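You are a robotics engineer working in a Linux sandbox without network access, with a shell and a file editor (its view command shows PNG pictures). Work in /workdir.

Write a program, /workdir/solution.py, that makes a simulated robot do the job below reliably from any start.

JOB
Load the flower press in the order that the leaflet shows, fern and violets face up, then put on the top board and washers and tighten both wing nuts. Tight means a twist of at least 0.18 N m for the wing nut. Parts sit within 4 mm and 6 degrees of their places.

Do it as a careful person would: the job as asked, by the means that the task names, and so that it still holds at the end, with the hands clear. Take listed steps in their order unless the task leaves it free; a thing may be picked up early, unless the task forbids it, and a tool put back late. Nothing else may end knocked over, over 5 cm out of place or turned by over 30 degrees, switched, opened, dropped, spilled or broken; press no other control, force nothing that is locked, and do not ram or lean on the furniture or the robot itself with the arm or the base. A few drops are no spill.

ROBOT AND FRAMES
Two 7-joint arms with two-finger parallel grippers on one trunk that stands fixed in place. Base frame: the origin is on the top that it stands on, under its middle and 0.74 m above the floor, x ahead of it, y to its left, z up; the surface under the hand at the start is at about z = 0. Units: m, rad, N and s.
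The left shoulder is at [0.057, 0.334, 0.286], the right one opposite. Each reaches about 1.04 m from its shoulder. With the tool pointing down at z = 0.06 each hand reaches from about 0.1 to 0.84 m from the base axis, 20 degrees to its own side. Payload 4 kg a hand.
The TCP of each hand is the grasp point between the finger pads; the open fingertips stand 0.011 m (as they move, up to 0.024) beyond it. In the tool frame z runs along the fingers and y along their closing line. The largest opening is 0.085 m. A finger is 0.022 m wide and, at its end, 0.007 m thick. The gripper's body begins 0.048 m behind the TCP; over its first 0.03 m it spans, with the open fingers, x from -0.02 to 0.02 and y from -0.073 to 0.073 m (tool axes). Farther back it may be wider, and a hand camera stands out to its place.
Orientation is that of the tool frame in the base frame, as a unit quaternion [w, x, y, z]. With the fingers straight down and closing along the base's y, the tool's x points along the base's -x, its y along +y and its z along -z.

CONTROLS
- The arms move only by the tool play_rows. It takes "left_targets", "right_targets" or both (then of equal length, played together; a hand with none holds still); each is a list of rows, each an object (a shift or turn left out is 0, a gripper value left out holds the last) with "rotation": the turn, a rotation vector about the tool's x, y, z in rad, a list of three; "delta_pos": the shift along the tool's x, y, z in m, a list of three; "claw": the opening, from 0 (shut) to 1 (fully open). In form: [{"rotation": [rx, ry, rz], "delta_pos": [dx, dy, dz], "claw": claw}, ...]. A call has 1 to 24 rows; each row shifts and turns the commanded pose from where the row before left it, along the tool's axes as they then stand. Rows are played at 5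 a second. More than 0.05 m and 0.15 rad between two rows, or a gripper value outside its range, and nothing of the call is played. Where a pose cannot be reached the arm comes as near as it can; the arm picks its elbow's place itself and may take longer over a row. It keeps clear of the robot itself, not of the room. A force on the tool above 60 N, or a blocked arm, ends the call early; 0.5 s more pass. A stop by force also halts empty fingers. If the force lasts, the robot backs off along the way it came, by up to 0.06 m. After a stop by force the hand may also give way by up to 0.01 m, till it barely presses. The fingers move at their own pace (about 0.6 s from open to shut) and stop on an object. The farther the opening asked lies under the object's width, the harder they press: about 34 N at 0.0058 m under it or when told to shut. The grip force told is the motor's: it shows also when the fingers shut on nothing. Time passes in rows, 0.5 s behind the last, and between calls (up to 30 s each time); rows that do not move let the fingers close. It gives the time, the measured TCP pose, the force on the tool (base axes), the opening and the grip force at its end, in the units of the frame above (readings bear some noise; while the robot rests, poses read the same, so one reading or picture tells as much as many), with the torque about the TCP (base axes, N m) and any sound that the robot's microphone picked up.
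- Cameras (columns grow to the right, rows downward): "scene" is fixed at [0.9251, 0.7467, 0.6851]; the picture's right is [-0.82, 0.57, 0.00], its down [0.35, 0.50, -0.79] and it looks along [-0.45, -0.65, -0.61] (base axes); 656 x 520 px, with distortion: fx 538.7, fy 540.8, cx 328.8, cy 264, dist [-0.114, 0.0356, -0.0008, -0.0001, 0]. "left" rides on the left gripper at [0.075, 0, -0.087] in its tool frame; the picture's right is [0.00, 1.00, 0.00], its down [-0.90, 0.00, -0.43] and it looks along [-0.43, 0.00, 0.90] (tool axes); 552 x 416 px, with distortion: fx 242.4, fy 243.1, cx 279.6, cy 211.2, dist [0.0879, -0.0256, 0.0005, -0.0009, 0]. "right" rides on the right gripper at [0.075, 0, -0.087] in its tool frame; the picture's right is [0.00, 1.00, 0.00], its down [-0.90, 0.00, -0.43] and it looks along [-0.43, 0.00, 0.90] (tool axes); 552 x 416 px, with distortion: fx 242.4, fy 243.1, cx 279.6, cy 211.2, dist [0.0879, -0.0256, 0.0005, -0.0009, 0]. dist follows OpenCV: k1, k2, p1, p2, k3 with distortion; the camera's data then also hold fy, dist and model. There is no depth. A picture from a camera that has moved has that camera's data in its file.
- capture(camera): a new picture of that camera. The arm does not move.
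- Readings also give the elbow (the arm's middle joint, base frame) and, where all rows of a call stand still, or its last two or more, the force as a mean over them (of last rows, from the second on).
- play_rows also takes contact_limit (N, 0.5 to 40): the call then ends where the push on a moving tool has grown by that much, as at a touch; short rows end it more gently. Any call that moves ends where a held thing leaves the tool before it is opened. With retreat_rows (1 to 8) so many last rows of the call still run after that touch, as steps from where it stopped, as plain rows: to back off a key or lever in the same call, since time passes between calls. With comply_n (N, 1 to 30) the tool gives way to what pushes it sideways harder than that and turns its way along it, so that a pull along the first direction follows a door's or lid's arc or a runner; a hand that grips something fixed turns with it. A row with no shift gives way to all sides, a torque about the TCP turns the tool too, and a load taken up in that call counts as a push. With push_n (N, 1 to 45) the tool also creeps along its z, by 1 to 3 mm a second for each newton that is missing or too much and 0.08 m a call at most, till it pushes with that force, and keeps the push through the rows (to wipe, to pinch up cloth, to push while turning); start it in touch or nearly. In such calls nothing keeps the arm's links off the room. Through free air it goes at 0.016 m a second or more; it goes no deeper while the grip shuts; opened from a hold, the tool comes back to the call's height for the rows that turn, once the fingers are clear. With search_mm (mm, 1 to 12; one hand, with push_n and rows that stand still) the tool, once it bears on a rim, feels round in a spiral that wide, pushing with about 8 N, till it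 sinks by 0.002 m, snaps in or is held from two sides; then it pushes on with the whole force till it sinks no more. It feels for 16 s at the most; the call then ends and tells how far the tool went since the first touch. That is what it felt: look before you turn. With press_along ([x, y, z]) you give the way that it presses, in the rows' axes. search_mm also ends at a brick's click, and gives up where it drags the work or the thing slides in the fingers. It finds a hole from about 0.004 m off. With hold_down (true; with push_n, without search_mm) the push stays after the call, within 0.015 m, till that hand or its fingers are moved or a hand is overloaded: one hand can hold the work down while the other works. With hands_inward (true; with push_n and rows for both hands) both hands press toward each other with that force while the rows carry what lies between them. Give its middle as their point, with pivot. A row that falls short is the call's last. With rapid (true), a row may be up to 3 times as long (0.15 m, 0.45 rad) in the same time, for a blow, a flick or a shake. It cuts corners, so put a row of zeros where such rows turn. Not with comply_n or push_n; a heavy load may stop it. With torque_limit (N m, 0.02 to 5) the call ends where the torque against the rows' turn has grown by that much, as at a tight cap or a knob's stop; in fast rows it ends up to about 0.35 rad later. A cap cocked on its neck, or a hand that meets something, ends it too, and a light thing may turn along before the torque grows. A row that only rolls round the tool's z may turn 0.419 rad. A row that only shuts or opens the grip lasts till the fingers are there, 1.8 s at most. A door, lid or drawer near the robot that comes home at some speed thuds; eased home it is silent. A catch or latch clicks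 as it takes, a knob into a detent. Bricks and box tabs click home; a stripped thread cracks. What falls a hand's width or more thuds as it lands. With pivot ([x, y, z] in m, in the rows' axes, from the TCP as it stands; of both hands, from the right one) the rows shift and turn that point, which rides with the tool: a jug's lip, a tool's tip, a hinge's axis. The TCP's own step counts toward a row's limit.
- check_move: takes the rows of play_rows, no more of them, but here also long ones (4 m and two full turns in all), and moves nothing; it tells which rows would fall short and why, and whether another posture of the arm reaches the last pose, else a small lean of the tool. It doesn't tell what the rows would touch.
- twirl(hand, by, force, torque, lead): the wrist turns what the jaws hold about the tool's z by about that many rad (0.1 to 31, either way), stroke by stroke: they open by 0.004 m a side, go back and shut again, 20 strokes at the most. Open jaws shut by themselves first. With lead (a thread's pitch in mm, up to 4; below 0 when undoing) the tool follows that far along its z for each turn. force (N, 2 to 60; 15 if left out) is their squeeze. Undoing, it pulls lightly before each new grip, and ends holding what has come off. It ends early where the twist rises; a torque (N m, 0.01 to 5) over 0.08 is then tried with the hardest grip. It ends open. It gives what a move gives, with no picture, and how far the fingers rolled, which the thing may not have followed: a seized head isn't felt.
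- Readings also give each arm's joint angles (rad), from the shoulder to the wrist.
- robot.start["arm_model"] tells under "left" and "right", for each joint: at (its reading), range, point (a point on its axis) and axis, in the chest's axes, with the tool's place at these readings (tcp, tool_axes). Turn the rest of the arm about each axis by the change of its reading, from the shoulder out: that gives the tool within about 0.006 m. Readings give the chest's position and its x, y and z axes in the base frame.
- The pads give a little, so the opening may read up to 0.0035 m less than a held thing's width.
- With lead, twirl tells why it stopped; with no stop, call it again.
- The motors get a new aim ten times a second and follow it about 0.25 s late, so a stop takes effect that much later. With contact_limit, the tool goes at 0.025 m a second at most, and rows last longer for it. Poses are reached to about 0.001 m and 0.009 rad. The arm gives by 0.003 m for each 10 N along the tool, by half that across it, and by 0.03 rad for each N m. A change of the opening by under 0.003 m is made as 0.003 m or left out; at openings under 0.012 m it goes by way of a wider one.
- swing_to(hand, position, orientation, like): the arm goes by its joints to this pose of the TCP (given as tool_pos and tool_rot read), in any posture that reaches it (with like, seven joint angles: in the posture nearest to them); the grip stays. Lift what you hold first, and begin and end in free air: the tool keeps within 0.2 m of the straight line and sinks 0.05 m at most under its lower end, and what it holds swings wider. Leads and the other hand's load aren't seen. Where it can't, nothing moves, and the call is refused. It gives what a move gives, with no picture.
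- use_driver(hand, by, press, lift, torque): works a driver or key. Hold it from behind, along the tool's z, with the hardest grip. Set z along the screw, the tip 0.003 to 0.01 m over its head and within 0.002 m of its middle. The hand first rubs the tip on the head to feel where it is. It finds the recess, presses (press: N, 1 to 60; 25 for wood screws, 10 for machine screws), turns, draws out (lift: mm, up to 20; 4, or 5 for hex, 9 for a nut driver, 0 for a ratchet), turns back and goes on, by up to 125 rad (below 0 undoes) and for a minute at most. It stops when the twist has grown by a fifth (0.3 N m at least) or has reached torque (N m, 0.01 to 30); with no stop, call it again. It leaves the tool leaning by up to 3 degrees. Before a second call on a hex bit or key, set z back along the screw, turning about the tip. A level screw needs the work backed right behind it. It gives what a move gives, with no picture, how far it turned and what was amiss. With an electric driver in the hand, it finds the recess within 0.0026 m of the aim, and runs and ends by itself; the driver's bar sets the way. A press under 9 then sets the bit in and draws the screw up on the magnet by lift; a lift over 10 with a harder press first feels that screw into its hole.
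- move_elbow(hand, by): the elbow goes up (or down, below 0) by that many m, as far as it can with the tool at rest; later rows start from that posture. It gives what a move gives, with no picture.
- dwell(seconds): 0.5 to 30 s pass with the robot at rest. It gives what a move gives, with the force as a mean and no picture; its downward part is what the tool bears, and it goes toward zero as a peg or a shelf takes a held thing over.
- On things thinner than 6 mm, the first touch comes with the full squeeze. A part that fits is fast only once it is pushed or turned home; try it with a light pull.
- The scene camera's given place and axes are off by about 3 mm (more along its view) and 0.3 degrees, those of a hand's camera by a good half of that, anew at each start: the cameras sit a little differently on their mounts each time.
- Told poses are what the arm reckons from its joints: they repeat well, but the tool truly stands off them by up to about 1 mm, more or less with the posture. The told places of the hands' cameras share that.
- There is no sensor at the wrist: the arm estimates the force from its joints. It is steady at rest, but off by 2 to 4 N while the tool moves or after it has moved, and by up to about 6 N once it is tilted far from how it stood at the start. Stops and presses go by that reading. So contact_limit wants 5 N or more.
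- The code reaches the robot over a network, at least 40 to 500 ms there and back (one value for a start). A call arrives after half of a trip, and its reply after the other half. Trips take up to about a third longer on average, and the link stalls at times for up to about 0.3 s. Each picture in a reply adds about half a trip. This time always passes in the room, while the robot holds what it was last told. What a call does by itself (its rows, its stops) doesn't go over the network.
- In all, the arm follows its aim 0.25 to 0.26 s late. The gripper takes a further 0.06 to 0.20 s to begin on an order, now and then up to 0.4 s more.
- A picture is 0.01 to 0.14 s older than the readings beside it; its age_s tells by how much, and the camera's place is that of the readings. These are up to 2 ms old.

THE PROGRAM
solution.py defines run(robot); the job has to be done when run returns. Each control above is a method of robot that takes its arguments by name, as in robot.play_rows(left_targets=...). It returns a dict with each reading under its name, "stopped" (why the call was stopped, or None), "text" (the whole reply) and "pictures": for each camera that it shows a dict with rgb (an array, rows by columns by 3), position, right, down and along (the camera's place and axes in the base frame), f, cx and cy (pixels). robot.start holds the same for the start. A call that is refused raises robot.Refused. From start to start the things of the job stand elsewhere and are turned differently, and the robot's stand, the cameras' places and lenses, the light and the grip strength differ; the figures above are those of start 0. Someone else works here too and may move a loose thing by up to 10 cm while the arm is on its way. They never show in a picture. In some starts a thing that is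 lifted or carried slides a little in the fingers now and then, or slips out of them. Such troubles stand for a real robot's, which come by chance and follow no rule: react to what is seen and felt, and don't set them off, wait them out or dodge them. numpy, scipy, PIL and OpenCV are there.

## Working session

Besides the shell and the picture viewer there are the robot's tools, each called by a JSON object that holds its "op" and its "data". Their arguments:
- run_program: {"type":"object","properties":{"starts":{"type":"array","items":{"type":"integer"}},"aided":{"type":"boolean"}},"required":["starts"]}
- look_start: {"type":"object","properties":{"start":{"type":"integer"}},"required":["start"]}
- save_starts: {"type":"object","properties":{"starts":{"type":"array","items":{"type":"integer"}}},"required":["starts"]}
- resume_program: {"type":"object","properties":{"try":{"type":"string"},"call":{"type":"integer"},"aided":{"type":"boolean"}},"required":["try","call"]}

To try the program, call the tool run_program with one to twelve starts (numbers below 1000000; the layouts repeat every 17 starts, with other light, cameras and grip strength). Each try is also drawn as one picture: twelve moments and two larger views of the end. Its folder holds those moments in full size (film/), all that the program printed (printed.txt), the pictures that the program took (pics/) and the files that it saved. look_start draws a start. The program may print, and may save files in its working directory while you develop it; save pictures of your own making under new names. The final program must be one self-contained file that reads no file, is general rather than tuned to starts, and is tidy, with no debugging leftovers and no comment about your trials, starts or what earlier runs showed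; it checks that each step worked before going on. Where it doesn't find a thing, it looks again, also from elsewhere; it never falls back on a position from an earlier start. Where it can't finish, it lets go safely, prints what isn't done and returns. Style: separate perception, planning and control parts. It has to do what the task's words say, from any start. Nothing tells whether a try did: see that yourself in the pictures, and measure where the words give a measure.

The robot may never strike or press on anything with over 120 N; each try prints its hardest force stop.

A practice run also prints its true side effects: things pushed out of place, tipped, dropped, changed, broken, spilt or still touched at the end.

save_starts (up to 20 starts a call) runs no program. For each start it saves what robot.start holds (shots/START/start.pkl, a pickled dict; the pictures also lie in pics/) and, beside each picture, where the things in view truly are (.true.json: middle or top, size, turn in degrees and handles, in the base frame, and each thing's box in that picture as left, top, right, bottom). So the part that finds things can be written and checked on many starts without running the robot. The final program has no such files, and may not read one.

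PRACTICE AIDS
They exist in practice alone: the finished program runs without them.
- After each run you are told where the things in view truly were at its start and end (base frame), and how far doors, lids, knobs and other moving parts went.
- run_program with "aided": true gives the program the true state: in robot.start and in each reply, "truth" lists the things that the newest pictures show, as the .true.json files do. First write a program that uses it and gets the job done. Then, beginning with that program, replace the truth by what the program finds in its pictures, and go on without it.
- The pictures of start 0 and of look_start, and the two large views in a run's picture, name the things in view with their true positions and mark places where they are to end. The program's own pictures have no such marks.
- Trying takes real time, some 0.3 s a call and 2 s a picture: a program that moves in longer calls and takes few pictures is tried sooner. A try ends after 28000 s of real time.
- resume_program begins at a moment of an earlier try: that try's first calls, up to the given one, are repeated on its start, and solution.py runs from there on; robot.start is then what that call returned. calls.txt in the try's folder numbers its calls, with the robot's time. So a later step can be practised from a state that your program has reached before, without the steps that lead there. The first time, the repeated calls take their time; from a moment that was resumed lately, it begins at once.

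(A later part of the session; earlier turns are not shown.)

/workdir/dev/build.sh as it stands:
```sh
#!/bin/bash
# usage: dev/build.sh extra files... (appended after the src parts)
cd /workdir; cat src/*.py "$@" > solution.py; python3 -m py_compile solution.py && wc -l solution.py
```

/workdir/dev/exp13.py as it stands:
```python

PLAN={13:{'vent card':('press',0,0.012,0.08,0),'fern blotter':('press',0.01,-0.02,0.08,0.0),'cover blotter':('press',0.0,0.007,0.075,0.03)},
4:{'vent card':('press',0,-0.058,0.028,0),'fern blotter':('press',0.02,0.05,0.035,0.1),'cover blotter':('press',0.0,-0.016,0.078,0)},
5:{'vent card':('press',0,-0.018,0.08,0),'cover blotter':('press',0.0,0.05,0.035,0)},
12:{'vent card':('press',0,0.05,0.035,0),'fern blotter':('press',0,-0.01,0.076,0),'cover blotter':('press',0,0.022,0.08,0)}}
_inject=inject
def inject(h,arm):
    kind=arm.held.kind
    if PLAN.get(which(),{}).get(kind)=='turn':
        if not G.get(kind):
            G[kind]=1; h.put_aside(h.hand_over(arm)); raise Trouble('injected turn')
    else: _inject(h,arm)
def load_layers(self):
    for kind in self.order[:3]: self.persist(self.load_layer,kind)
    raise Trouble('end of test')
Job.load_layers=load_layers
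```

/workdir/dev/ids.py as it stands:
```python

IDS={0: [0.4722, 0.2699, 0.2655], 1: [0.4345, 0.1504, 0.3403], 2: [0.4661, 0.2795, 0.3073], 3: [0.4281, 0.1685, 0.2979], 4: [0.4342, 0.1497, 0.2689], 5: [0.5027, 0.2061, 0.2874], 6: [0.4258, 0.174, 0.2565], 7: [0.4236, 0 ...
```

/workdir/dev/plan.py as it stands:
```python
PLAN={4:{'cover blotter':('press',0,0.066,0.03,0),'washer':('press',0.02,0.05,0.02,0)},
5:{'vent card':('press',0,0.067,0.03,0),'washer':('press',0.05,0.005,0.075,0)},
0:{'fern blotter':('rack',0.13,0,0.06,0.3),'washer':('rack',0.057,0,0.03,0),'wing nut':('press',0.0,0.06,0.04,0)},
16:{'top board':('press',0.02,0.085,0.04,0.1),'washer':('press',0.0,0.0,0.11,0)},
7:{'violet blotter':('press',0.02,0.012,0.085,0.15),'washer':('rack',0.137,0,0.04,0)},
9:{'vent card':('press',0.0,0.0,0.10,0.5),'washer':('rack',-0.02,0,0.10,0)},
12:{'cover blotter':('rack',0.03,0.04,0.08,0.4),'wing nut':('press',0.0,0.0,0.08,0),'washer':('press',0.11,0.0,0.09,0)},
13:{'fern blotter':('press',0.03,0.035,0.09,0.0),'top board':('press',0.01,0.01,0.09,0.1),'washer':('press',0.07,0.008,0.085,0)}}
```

```bash
cd /workdir && grep -n "truth" src/*.py | head; dev/build.sh dev/trace.py dev/ids.py dev/plan.py dev/exp12.py dev/exp13.py; cat dev/trace.py
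```

```text
2992 solution.py


# ---- dev tracing ----
import pickle, time, traceback, functools
np.set_printoptions(precision=1, suppress=True, linewidth=220)
W0=time.time(); LOG=[]; OUT=open('trace.txt','w'); G={}
def T(*a):
    print(f"{G['rd'].get('time_s',0):6.1f} w{time.time()-W0:5.0f}",*a,file=OUT,flush=True)
def fmt(x):
    if isinstance(x,Body): return f"<{x.kind} {x.position*1000} y{np.degrees(x.yaw):.1f} t{np.degrees(x.tilt):.1f} r{np.degrees(np.arcsin(np.clip(x.axes[2,0],-1,1))):.0f} s{x.score:.2f}>"
    if isinstance(x,Arm): return x.name
    if isinstance(x,View): return f"V{getattr(x,'idx','')}"
    if isinstance(x,Option): return f"Opt({x.arm.name} {fmt(x.free[0])} c{x.cost:.0f})"
    if isinstance(x,Grasp): return f"Grasp({fmt(x.pose)} feel={x.feel} c{x.cost:.0f})"
    if isinstance(x,np.ndarray) and x.shape==(6,): return f"{x[:3]*1000}{np.degrees(x[3:])}"
    if isinstance(x,(float,np.floating)): return f"{x:.4f}"
    if isinstance(x,(tuple,list)): return '('+','.join(fmt(i) for i in x)+')'
    if callable(x) or hasattr(x,'__next__'): return '..'
    return str(x)
def traced(owner,name,extra=None,args=True):
    f=globals()[name] if owner is None else getattr(owner,name)
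    @functools.wraps(f)
    def g(*a,**k):
        A=' '.join(fmt(x) for x in a if not isinstance(x,(Hands,Scout,Job))) if args else ''
        try: r=f(*a,**k)
        except Trouble as e:
            T('!!',name,A,type(e).__name__,e); raise
        T(name,A,'->',fmt(r),extra(*a) if extra else ''); return r
    if owner is None: globals()[name]=g
    else: setattr(owner,name,g)
class Spy:
    def __init__(s,r): s.r=r; s.start=r.start; s.Refused=getattr(r,'Refused',Exception)
    def __getattr__(s,n):
        def f(**k):
            r=getattr(s.r,n)(**k)
            if n=='capture':
                LOG.append((k['camera'],r,{a:b for a,b in G['rd'].items() if a not in('pictures','truth','text','arm_model')}))
            elif n=='check_move':
                if 'every row' not in r['text']: T('   check:',r['text'][:200].replace('\n',' '))
            elif n=='dwell': pass
            elif n!='play_rows' or 'search_mm' in k: T('   ',n,r.get('stopped'),r['text'][:r['text'].find('time_s')][:500].replace('\n',' '))
            elif r.get('stopped') and 'as much as was asked' not in r['stopped']: T('    stop',r['stopped'][:150])
            G['calls']=G.get('calls',0)+1
            if 'microphone' in r['text'] or 'sound' in r['text'] or 'heard' in r['text']: T('    SOUND',[l for l in r['text'].split('\n') if 'sound' in l or 'heard' in l])
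            return r
        return f
_look=Arm.look
def look(self):
    v=_look(self); v.idx=len(LOG)-1
    LOG[-1]+=(dict(mount=self.mount.copy(),gap=self.gap,tool=(v.tool.position,v.tool.axes),held=self.held and (self.held.position,self.held.axes,self.held.kind),press=(self.layout.press.position,self.layout.press.axes) if self.layout.press else None,stack=list(self.layout.stack)),)
    return v
Arm.look=look
def TRACE():
    traced(None,'begin',lambda *a:'',False)
    traced(Arm,'settle',lambda s,p:'err '+fmt(s.pose-near_to(s.command,p)))
    traced(Arm,'lower',lambda s,p,*a:'err '+fmt(s.pose-near_to(s.command,p))+' F'+str(s.reading('wrist_force')))
    traced(Arm,'let_go',lambda s,*a:fmt(s.pose-s.command)+f' gap {s.gap}'); traced(Arm,'shut',lambda s,w,*a,**k:f"gap {s.gap} F {s.reading('finger_force')} {fmt(s.pose)}"); traced(Arm,'sweep'); traced(Arm,'tug',lambda s,*a:fmt(s.pose)); traced(Arm,'drag',lambda s,*a:fmt(s.pose)); traced(Hands,'pinch_washer'); traced(Hands,'work_free'); traced(Arm,'turn_tight',lambda s,*a:fmt(s.pose));  traced(Arm,'take_over'); traced(Arm,'hold',lambda s,*a:fmt(s.held)); traced(Arm,'feel_round',lambda s:fmt(s.pose)+' F'+str(s.reading('wrist_force')))
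    traced(Arm,'close_on',lambda s,g,*_:f"gap {s.gap} F {s.reading('finger_force')} J {np.array(s.reading('joint angles'))}")
    traced(Scout,'survey',lambda s:fmt([s.layout.leaflet,s.layout.press,*s.layout.racks])+str(len(s.layout.layers)))
    traced(Scout,'calibrate',lambda s,a:str(a.mount*1000))
    traced(Scout,'measure_press',lambda s,v:fmt(s.layout.press))
    traced(Scout,'search_press'); traced(Scout,'examine_layer'); traced(None,'find_fallen'); traced(None,'stud_in_bore'); traced(Arm,'note_miss',lambda s:fmt(s.held)); traced(Arm,'feels_tight'); traced(Arm,'spin',lambda s,*a:f"{fmt(s.pose)} gap {s.gap} Tz {s.reading('wrist_torque')[2]} F {s.reading('wrist_force')} j7 {s.reading('joint angles')[6]}"); traced(Scout,'brass_spots'); traced(Scout,'note_stacked'); traced(Scout,'pinpoint_stud',lambda s,*a:fmt(s.layout.press)); 
    for n in ('measure_nut_on_stud','steady_press','has_gone_on','measure_brass','seen_on_stud','put_aside','set_down','hand_over'): traced(Hands,n)
    traced(Hands,'watch_held',lambda s,a:fmt(a.held)+f" p{np.degrees(upright_pitch(a.held)):.1f}")
    traced(Hands,'lift',lambda s,a,*_:fmt(a.held),False)
    for n in ('load_layer','put_on_stud','tighten','check_nut'): traced(Job,n,lambda *a:'======')
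def plain(x):
    if isinstance(x,Body): return ('B',x.position.tolist(),x.axes.tolist(),x.kind,float(x.score))
    if isinstance(x,np.ndarray): return ('A',x.tolist())
    if isinstance(x,list): return [plain(i) for i in x]
    return x
def unplain(x):
    if isinstance(x,tuple): return Body(np.array(x[1]),np.array(x[2]),x[3],x[4]) if x[0]=='B' else np.array(x[1])
    if isinstance(x,list): return [unplain(i) for i in x]
    return x
def state(job):
    return dict(layout={k:plain(v) for k,v in vars(job.layout).items()},brass=plain(job.scout.brass),
                arms=[{k:plain(getattr(a,k)) for k in ('offset','command','mount','held','parked')} for a in job.arms])
def restore(job,s):
    for k,v in s['layout'].items(): setattr(job.layout,k,unplain(v))
    job.scout.brass=unplain(s['brass'])
    for a,d in zip(job.arms,s['arms']):
        for k,v in d.items(): setattr(a,k,unplain(v))
STATES={}
_persist=Job.persist
def persist(self,step,*a):
    STATES[G.get('calls',0)]=state(self); T('@call',G.get('calls',0),step.__name__,*a); return _persist(self,step,*a)
Job.persist=persist
_init=Job.__init__
def init(self,robot):
    _init(self,robot); G['rd']=self.arms[0].readings; G['job']=self
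Job.__init__=init
_run=run
def run(robot):
    G['rd']={}; TRACE(); t0=time.process_time()
    try: (G.get('main') or _run)(Spy(robot))
    except Exception: traceback.print_exc(file=OUT); print(traceback.format_exc()[-200:])
    finally:
        print('robot time',G['rd'].get('time_s'),'cpu',round(time.process_time()-t0),'pics',len(LOG)); OUT.flush()
        pickle.dump(LOG,open('log.pkl','wb')); pickle.dump(STATES,open('states.pkl','wb'))
```

{"op": "run_program", "data": {"starts": [13,4,5,12], "aided": true}}

```text
start 13: the program ran to its end; ended at 469 s after 287 calls; force stops 0; side effects: none; picture: runs/043_start13/film.png
truly, at the start (base frame, m): press base middle [0.445, 0.021, 0.032], turned 45.0 degrees; vent card middle [0.375, -0.248, 0.016], turned 41.0 degrees; fern blotter middle [0.603, 0.183, 0.015], turned 43.0 degrees; cover blotter middle [0.266, -0.125, 0.015], turned 41.0 degrees; vent card middle [0.212, -0.063, 0.016], turned 41.0 degrees; violet blotter middle [0.321, -0.186, 0.015], turned 41.0 degrees; cover blotter middle [0.714, 0.062, 0.015], turned 43.0 degrees; vent card middle [0.659, 0.122, 0.016], turned 43.0 degrees; top board middle [0.547, 0.243, 0.02], turned 43.0 degrees; washer middle [0.166, -0.214, 0.015], turned 41.0 degrees; washer middle [0.702, 0.273, 0.015], turned 43.0 degrees; wing nut middle [0.207, -0.277, 0.012], turned 117.0 degrees; wing nut middle [0.756, 0.214, 0.016], turned 133.0 degrees; flower press leaflet middle [0.235, 0.207, 0.133], turned 43.0 degrees; right sheet rack middle [0.65, 0.17, 0.009], turned 43.0 degrees; left sheet rack middle [0.274, -0.173, 0.009], turned 41.0 degrees
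truly, at the end (base frame, m): press base middle [0.443, 0.023, 0.032], turned 21.0 degrees; vent card middle [0.375, -0.248, 0.016], turned 41.0 degrees; fern blotter middle [0.443, 0.023, 0.024], turned 21.0 degrees; cover blotter middle [0.442, 0.023, 0.026], turned 21.0 degrees; vent card middle [0.443, 0.023, 0.022], turned -159.0 degrees; violet blotter middle [0.321, -0.186, 0.015], turned 41.0 degrees; cover blotter middle [0.714, 0.062, 0.015], turned 43.0 degrees; vent card middle [0.659, 0.122, 0.016], turned 43.0 degrees; top board middle [0.547, 0.243, 0.02], turned 43.0 degrees; washer middle [0.166, -0.214, 0.015], turned 41.0 degrees; washer middle [0.702, 0.273, 0.015], turned 43.0 degrees; wing nut middle [0.207, -0.277, 0.012], turned 117.0 degrees; wing nut middle [0.756, 0.214, 0.016], turned 133.0 degrees
Trouble: injected drop.
Trouble: injected drop.
Trouble: the fingers met something.
Trouble: injected drop.
Giving up, as end of test. Not done: loading the layers and the top board, finding the washers and the wing nuts, putting on the washers, putting on the wing nuts, tightening the wing nuts.
robot time 469.2 cpu 26 pics 48

start 4: the program ran to its end; ended at 359 s after 252 calls; force stops 0; side effects: none; picture: runs/043_start4/film.png
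truly, at the start (base frame, m): press base middle [0.45, -0.02, 0.032], turned 90.0 degrees; vent card middle [0.608, -0.248, 0.016], turned 94.0 degrees; fern blotter middle [0.418, 0.235, 0.015], turned 83.0 degrees; cover blotter middle [0.444, -0.26, 0.015], turned 94.0 degrees; vent card middle [0.362, -0.266, 0.016], turned 94.0 degrees; violet blotter middle [0.526, -0.254, 0.015], turned 94.0 degrees; cover blotter middle [0.581, 0.216, 0.015], turned 83.0 degrees; vent card middle [0.499, 0.226, 0.016], turned 83.0 degrees; top board middle [0.336, 0.245, 0.02], turned 83.0 degrees; washer middle [0.455, -0.394, 0.015], turned 94.0 degrees; washer middle [0.434, 0.368, 0.015], turned 83.0 degrees; wing nut middle [0.525, -0.402, 0.013], turned -34.0 degrees; wing nut middle [0.514, 0.359, 0.016], turned 173.0 degrees; right sheet rack middle [0.462, 0.256, 0.009], turned 83.0 degrees; left sheet rack middle [0.487, -0.283, 0.009], turned 94.0 degrees; flower press leaflet middle [0.169, -0.026, 0.133], turned 89.0 degrees
truly, at the end (base frame, m): press base middle [0.489, -0.019, 0.032], turned 116.0 degrees; vent card middle [0.608, -0.248, 0.016], turned 94.0 degrees; fern blotter middle [0.49, -0.02, 0.024], turned 115.0 degrees; cover blotter middle [0.489, -0.02, 0.026], turned -64.0 degrees; vent card middle [0.49, -0.018, 0.022], turned 115.0 degrees; violet blotter middle [0.526, -0.254, 0.015], turned 94.0 degrees; cover blotter middle [0.581, 0.217, 0.015], turned 84.0 degrees; vent card middle [0.5, 0.227, 0.016], turned 84.0 degrees; top board middle [0.337, 0.245, 0.02], turned 84.0 degrees; washer middle [0.455, -0.394, 0.015], turned 94.0 degrees; washer middle [0.434, 0.369, 0.015], turned 84.0 degrees; wing nut middle [0.527, -0.403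, 0.012], turned -35.0 degrees; wing nut middle [0.514, 0.36, 0.016], turned 174.0 degrees
Trouble: injected drop.
Trouble: injected drop.
Trouble: injected drop.
Trouble: the cover blotter slipped out of the right hand.
Giving up, as end of test. Not done: loading the layers and the top board, finding the washers and the wing nuts, putting on the washers, putting on the wing nuts, tightening the wing nuts.
robot time 359.2 cpu 27 pics 43

start 5: the program ran to its end; ended at 312 s after 193 calls; force stops 0; side effects: none; picture: runs/043_start5/film.png
truly, at the start (base frame, m): press base middle [0.418, -0.006, 0.032], turned 112.0 degrees; vent card middle [0.353, -0.261, 0.016], turned 43.0 degrees; fern blotter middle [0.599, 0.203, 0.015], turned 48.0 degrees; cover blotter middle [0.242, -0.141, 0.015], turned 43.0 degrees; vent card middle [0.186, -0.08, 0.016], turned 43.0 degrees; violet blotter middle [0.298, -0.201, 0.015], turned 43.0 degrees; cover blotter middle [0.722, 0.094, 0.015], turned 48.0 degrees; vent card middle [0.66, 0.149, 0.016], turned 48.0 degrees; top board middle [0.538, 0.258, 0.02], turned 48.0 degrees; washer middle [0.144, -0.233, 0.015], turned 43.0 degrees; washer middle [0.689, 0.303, 0.015], turned 48.0 degrees; wing nut middle [0.199, -0.291, 0.016], turned 133.0 degrees; wing nut middle [0.749, 0.249, 0.016], turned 138.0 degrees; right sheet rack middle [0.647, 0.195, 0.009], turned 48.0 degrees; flower press leaflet middle [0.227, 0.2, 0.133], turned 42.0 degrees; left sheet rack middle [0.251, -0.188, 0.009], turned 43.0 degrees
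truly, at the end (base frame, m): press base middle [0.396, -0.014, 0.032], turned 123.0 degrees; vent card middle [0.353, -0.261, 0.016], turned 43.0 degrees; fern blotter middle [0.397, -0.014, 0.024], turned -57.0 degrees; cover blotter middle [0.395, -0.014, 0.026], turned -57.0 degrees; vent card middle [0.395, -0.014, 0.022], turned -57.0 degrees; violet blotter middle [0.298, -0.201, 0.015], turned 43.0 degrees; cover blotter middle [0.722, 0.094, 0.015], turned 48.0 degrees; vent card middle [0.66, 0.149, 0.016], turned 48.0 degrees; top board middle [0.538, 0.258, 0.02], turned 48.0 degrees; washer middle [0.144, -0.233, 0.015], turned 43.0 degrees; washer middle [0.689, 0.303, 0.015], turned 48.0 degrees; wing nut middle [0.199, -0.291, 0.016], turned 133.0 degrees; wing nut middle [0.749, 0.249, 0.016], turned 138.0 degrees
Trouble: injected drop.
Trouble: injected drop.
Giving up, as end of test. Not done: loading the layers and the top board, finding the washers and the wing nuts, putting on the washers, putting on the wing nuts, tightening the wing nuts.
robot time 311.8 cpu 15 pics 30

start 12: the program ran to its end; ended at 445 s after 301 calls; force stops 0; side effects: none; picture: runs/043_start12/film.png
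truly, at the start (base frame, m): press base middle [0.486, -0.013, 0.032], turned 3.0 degrees; vent card middle [0.636, -0.22, 0.016], turned 85.0 degrees; fern blotter middle [0.489, 0.236, 0.015], turned 93.0 degrees; cover blotter middle [0.472, -0.206, 0.015], turned 85.0 degrees; vent card middle [0.391, -0.199, 0.016], turned 85.0 degrees; violet blotter middle [0.554, -0.213, 0.015], turned 85.0 degrees; cover blotter middle [0.653, 0.245, 0.015], turned 93.0 degrees; vent card middle [0.571, 0.24, 0.016], turned 93.0 degrees; top board middle [0.407, 0.231, 0.02], turned 93.0 degrees; washer middle [0.462, -0.339, 0.015], turned 85.0 degrees; washer middle [0.482, 0.369, 0.015], turned 93.0 degrees; wing nut middle [0.51, -0.358, 0.013], turned -25.0 degrees; wing nut middle [0.562, 0.374, 0.016], turned -177.0 degrees; left sheet rack middle [0.511, -0.235, 0.009], turned 85.0 degrees; flower press leaflet middle [0.219, -0.012, 0.133], turned 92.0 degrees; right sheet rack middle [0.528, 0.264, 0.009], turned 93.0 degrees
truly, at the end (base frame, m): press base middle [0.486, 0.055, 0.032], turned 16.0 degrees; vent card middle [0.636, -0.221, 0.016], turned 85.0 degrees; fern blotter middle [0.487, 0.054, 0.024], turned -164.0 degrees; cover blotter middle [0.472, -0.207, 0.015], turned 85.0 degrees; vent card middle [0.487, 0.054, 0.022], turned -164.0 degrees; violet blotter middle [0.554, -0.214, 0.015], turned 85.0 degrees; cover blotter middle [0.486, 0.054, 0.026], turned 16.0 degrees; vent card middle [0.571, 0.24, 0.016], turned 93.0 degrees; top board middle [0.407, 0.231, 0.02], turned 93.0 degrees; washer middle [0.462, -0.34, 0.015], turned 85.0 degrees; washer middle [0.482, 0.369, 0.015], turned 93.0 degrees; wing nut middle [0.508, -0.358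, 0.013], turned -25.0 degrees; wing nut middle [0.562, 0.374, 0.016], turned -177.0 degrees
Trouble: injected drop.
Trouble: injected drop.
Trouble: injected drop.
Trouble: the cover blotter slipped out of the right hand.
Giving up, as end of test. Not done: loading the layers and the top board, finding the washers and the wing nuts, putting on the washers, putting on the wing nuts, tightening the wing nuts.
robot time 445.0 cpu 26 pics 48
```

```bash
cd /workdir && for s in 13 12 4 5; do echo == $s; grep -E "sweep|tug|drag|work_free|====|!!" runs/043_start$s/trace.txt | cut -c1-230; done
```

```text
== 13
  80.8 w  120 !! load_layer False vent card Trouble injected drop
 111.6 w  167 sweep right [429.5  36.3  79.5][134.7   0.    0. ] [465.8  -0.2  79.5][134.7   0.    0. ] -> None 
 111.6 w  167 work_free <vent card [454.   11.7  44.1] y44.7 t69.6 r0 s0.96> -> None 
 136.6 w  207 tug right [393.9 -29.6  69.7][135.   0.   0.] [369.2  -4.7  69.7][135.   0.   0.] -> None [369.6  -4.5 130.3][-224.9   -0.1   -0. ]
 142.9 w  218 work_free <vent card [485.  -21.4  13. ] y44.8 t24.4 r-0 s0.98> -> None 
 201.2 w  328 load_layer True vent card -> None ======
 226.7 w  379 !! load_layer False fern blotter Trouble injected drop
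 263.9 w  437 tug left [489.2  77.   69.7][33.9  0.   0. ] [508.6  47.9  69.7][33.9  0.   0. ] -> None [508.6  48.2 130.2][34.1 -0.1  0. ]
 268.7 w  445 work_free <fern blotter [408.2  85.3  12.4] y33.9 t35.5 r-0 s0.75> -> None 
 292.9 w  480 !! close_on left Grasp([419.2  97.7  24.5][-149.7   19.5   -0. ] feel=True c105) <fern blotter [404.5  89.1   2. ] y30.3 t0.0 r0 s1.00> Trouble the fingers met something
 292.9 w  480 !! lift  Trouble the fingers met something
 292.9 w  480 !! load_layer True fern blotter Trouble the fingers met something
 371.1 w  616 load_layer True fern blotter -> None ======
 394.8 w  655 !! load_layer False cover blotter Trouble injected drop
 462.6 w  768 load_layer True cover blotter -> None ======
== 12
  69.2 w  105 !! load_layer False vent card Trouble injected drop
 102.1 w  160 tug right [558.6  -7.8  69.7][93.4  0.   0. ] [556.9  27.1  69.7][93.4  0.   0. ] -> None [556.3  26.9 129.3][-266.4   -0.2    0. ]
 105.6 w  165 work_free <vent card [493.3 -68.5  13. ] y3.1 t24.4 r0 s0.85> -> None 
 129.0 w  204 tug right [416.4  -7.7  69.7][103.9   0.    0. ] [415.3  27.3  69.7][103.9   0.    0. ] -> None [415.1  27.2 129.6][-256.     0.1   -0.1]
 132.6 w  209 work_free <vent card [493.  -68.3  12.9] y2.5 t26.2 r0 s0.98> -> None 
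 182.1 w  300 load_layer True vent card -> None ======
 215.2 w  363 !! load_layer False fern blotter Trouble injected drop
 269.2 w  465 load_layer True fern blotter -> None ======
 294.4 w  509 !! load_layer False cover blotter Trouble injected drop
 332.0 w  568 tug right [558.5  38.1  69.7][95.3  0.   0. ] [555.4  73.   69.7][95.3  0.   0. ] -> None [555.2  73.2 129.5][-264.7    0.2   -0. ]
 335.5 w  573 work_free <cover blotter [494.5 -23.5  12.2] y5.2 t24.4 r0 s0.93> -> None 
 368.2 w  632 !! load_layer True cover blotter Trouble the cover blotter slipped out of the right hand
 440.1 w  772 load_layer True cover blotter -> None ======
== 4
  62.7 w   95 !! load_layer False vent card Trouble injected drop
 106.2 w  175 tug right [450.6 -91.1  69.7][90.  0.  0.] [485.6 -91.2  69.7][90.  0.  0.] -> None [485.3 -90.7 130. ][-270.3    0.6    0.1]
 107.3 w  177 work_free <vent card [390.9 -19.6  13.1] y89.9 t24.4 r-0 s0.97> -> None 
 145.6 w  256 load_layer True vent card -> None ======
 163.8 w  289 !! load_layer False fern blotter Trouble injected drop
 192.5 w  344 drag right [533.6  12.9  26. ][127.8   0.    0. ] [556.5  30.6  26. ][127.8   0.    0. ] -> None [556.3  31.   79.8][-232.4    0.2   -0.2]
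 192.5 w  344 work_free <fern blotter [533.6  12.9   2. ] y97.8 t0.0 r0 s1.00> -> None 
 229.1 w  424 load_layer True fern blotter -> None ======
 247.3 w  457 !! load_layer False cover blotter Trouble injected drop
 266.8 w  486 !! examine_layer <cover blotter [210. 190.  45.] y0.0 t0.0 r0 s0.49> NotThere no cover blotter lies where one was expected
 300.9 w  562 tug right [485.4 -90.7  69.7][327.2   0.    0. ] [519.6 -83.2  69.7][327.2   0.    0. ] -> None [520.3 -83.  127.8][-32.8   0.2   0.1]
 303.7 w  566 work_free <cover blotter [417.8 -33.3  12.4] y102.2 t24.4 r0 s0.75> -> None 
 337.6 w  635 !! lower right [490.  -10.2  48.9][114.2  19.4   0. ] Trouble the cover blotter slipped out of the right hand
 337.6 w  635 !! load_layer True cover blotter Trouble the cover blotter slipped out of the right hand
 354.2 w  658 load_layer True cover blotter -> None ======
== 5
  73.8 w  111 !! load_layer False vent card Trouble injected drop
 137.6 w  235 load_layer True vent card -> None ======
 184.4 w  323 load_layer False fern blotter -> None ======
 206.9 w  370 !! load_layer False cover blotter Trouble injected drop
 243.2 w  431 tug right [391.1  59.6  69.7][157.   0.   0.] [358.7  46.3  69.7][157.   0.   0.] -> None [358.4  46.9 129.7][-203.    -0.     0.1]
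 245.7 w  435 work_free <cover blotter [464.2  13.1  14.5] y112.2 t29.6 r-0 s1.00> -> None 
 303.9 w  556 load_layer True cover blotter -> None ======
```

```bash
cd /workdir && dev/build.sh dev/trace.py && df -h /workdir | tail -1 && du -sh runs
```

```text
2943 solution.py
/dev/vda        252G   11G   71G  13% /
8.5G	runs
```

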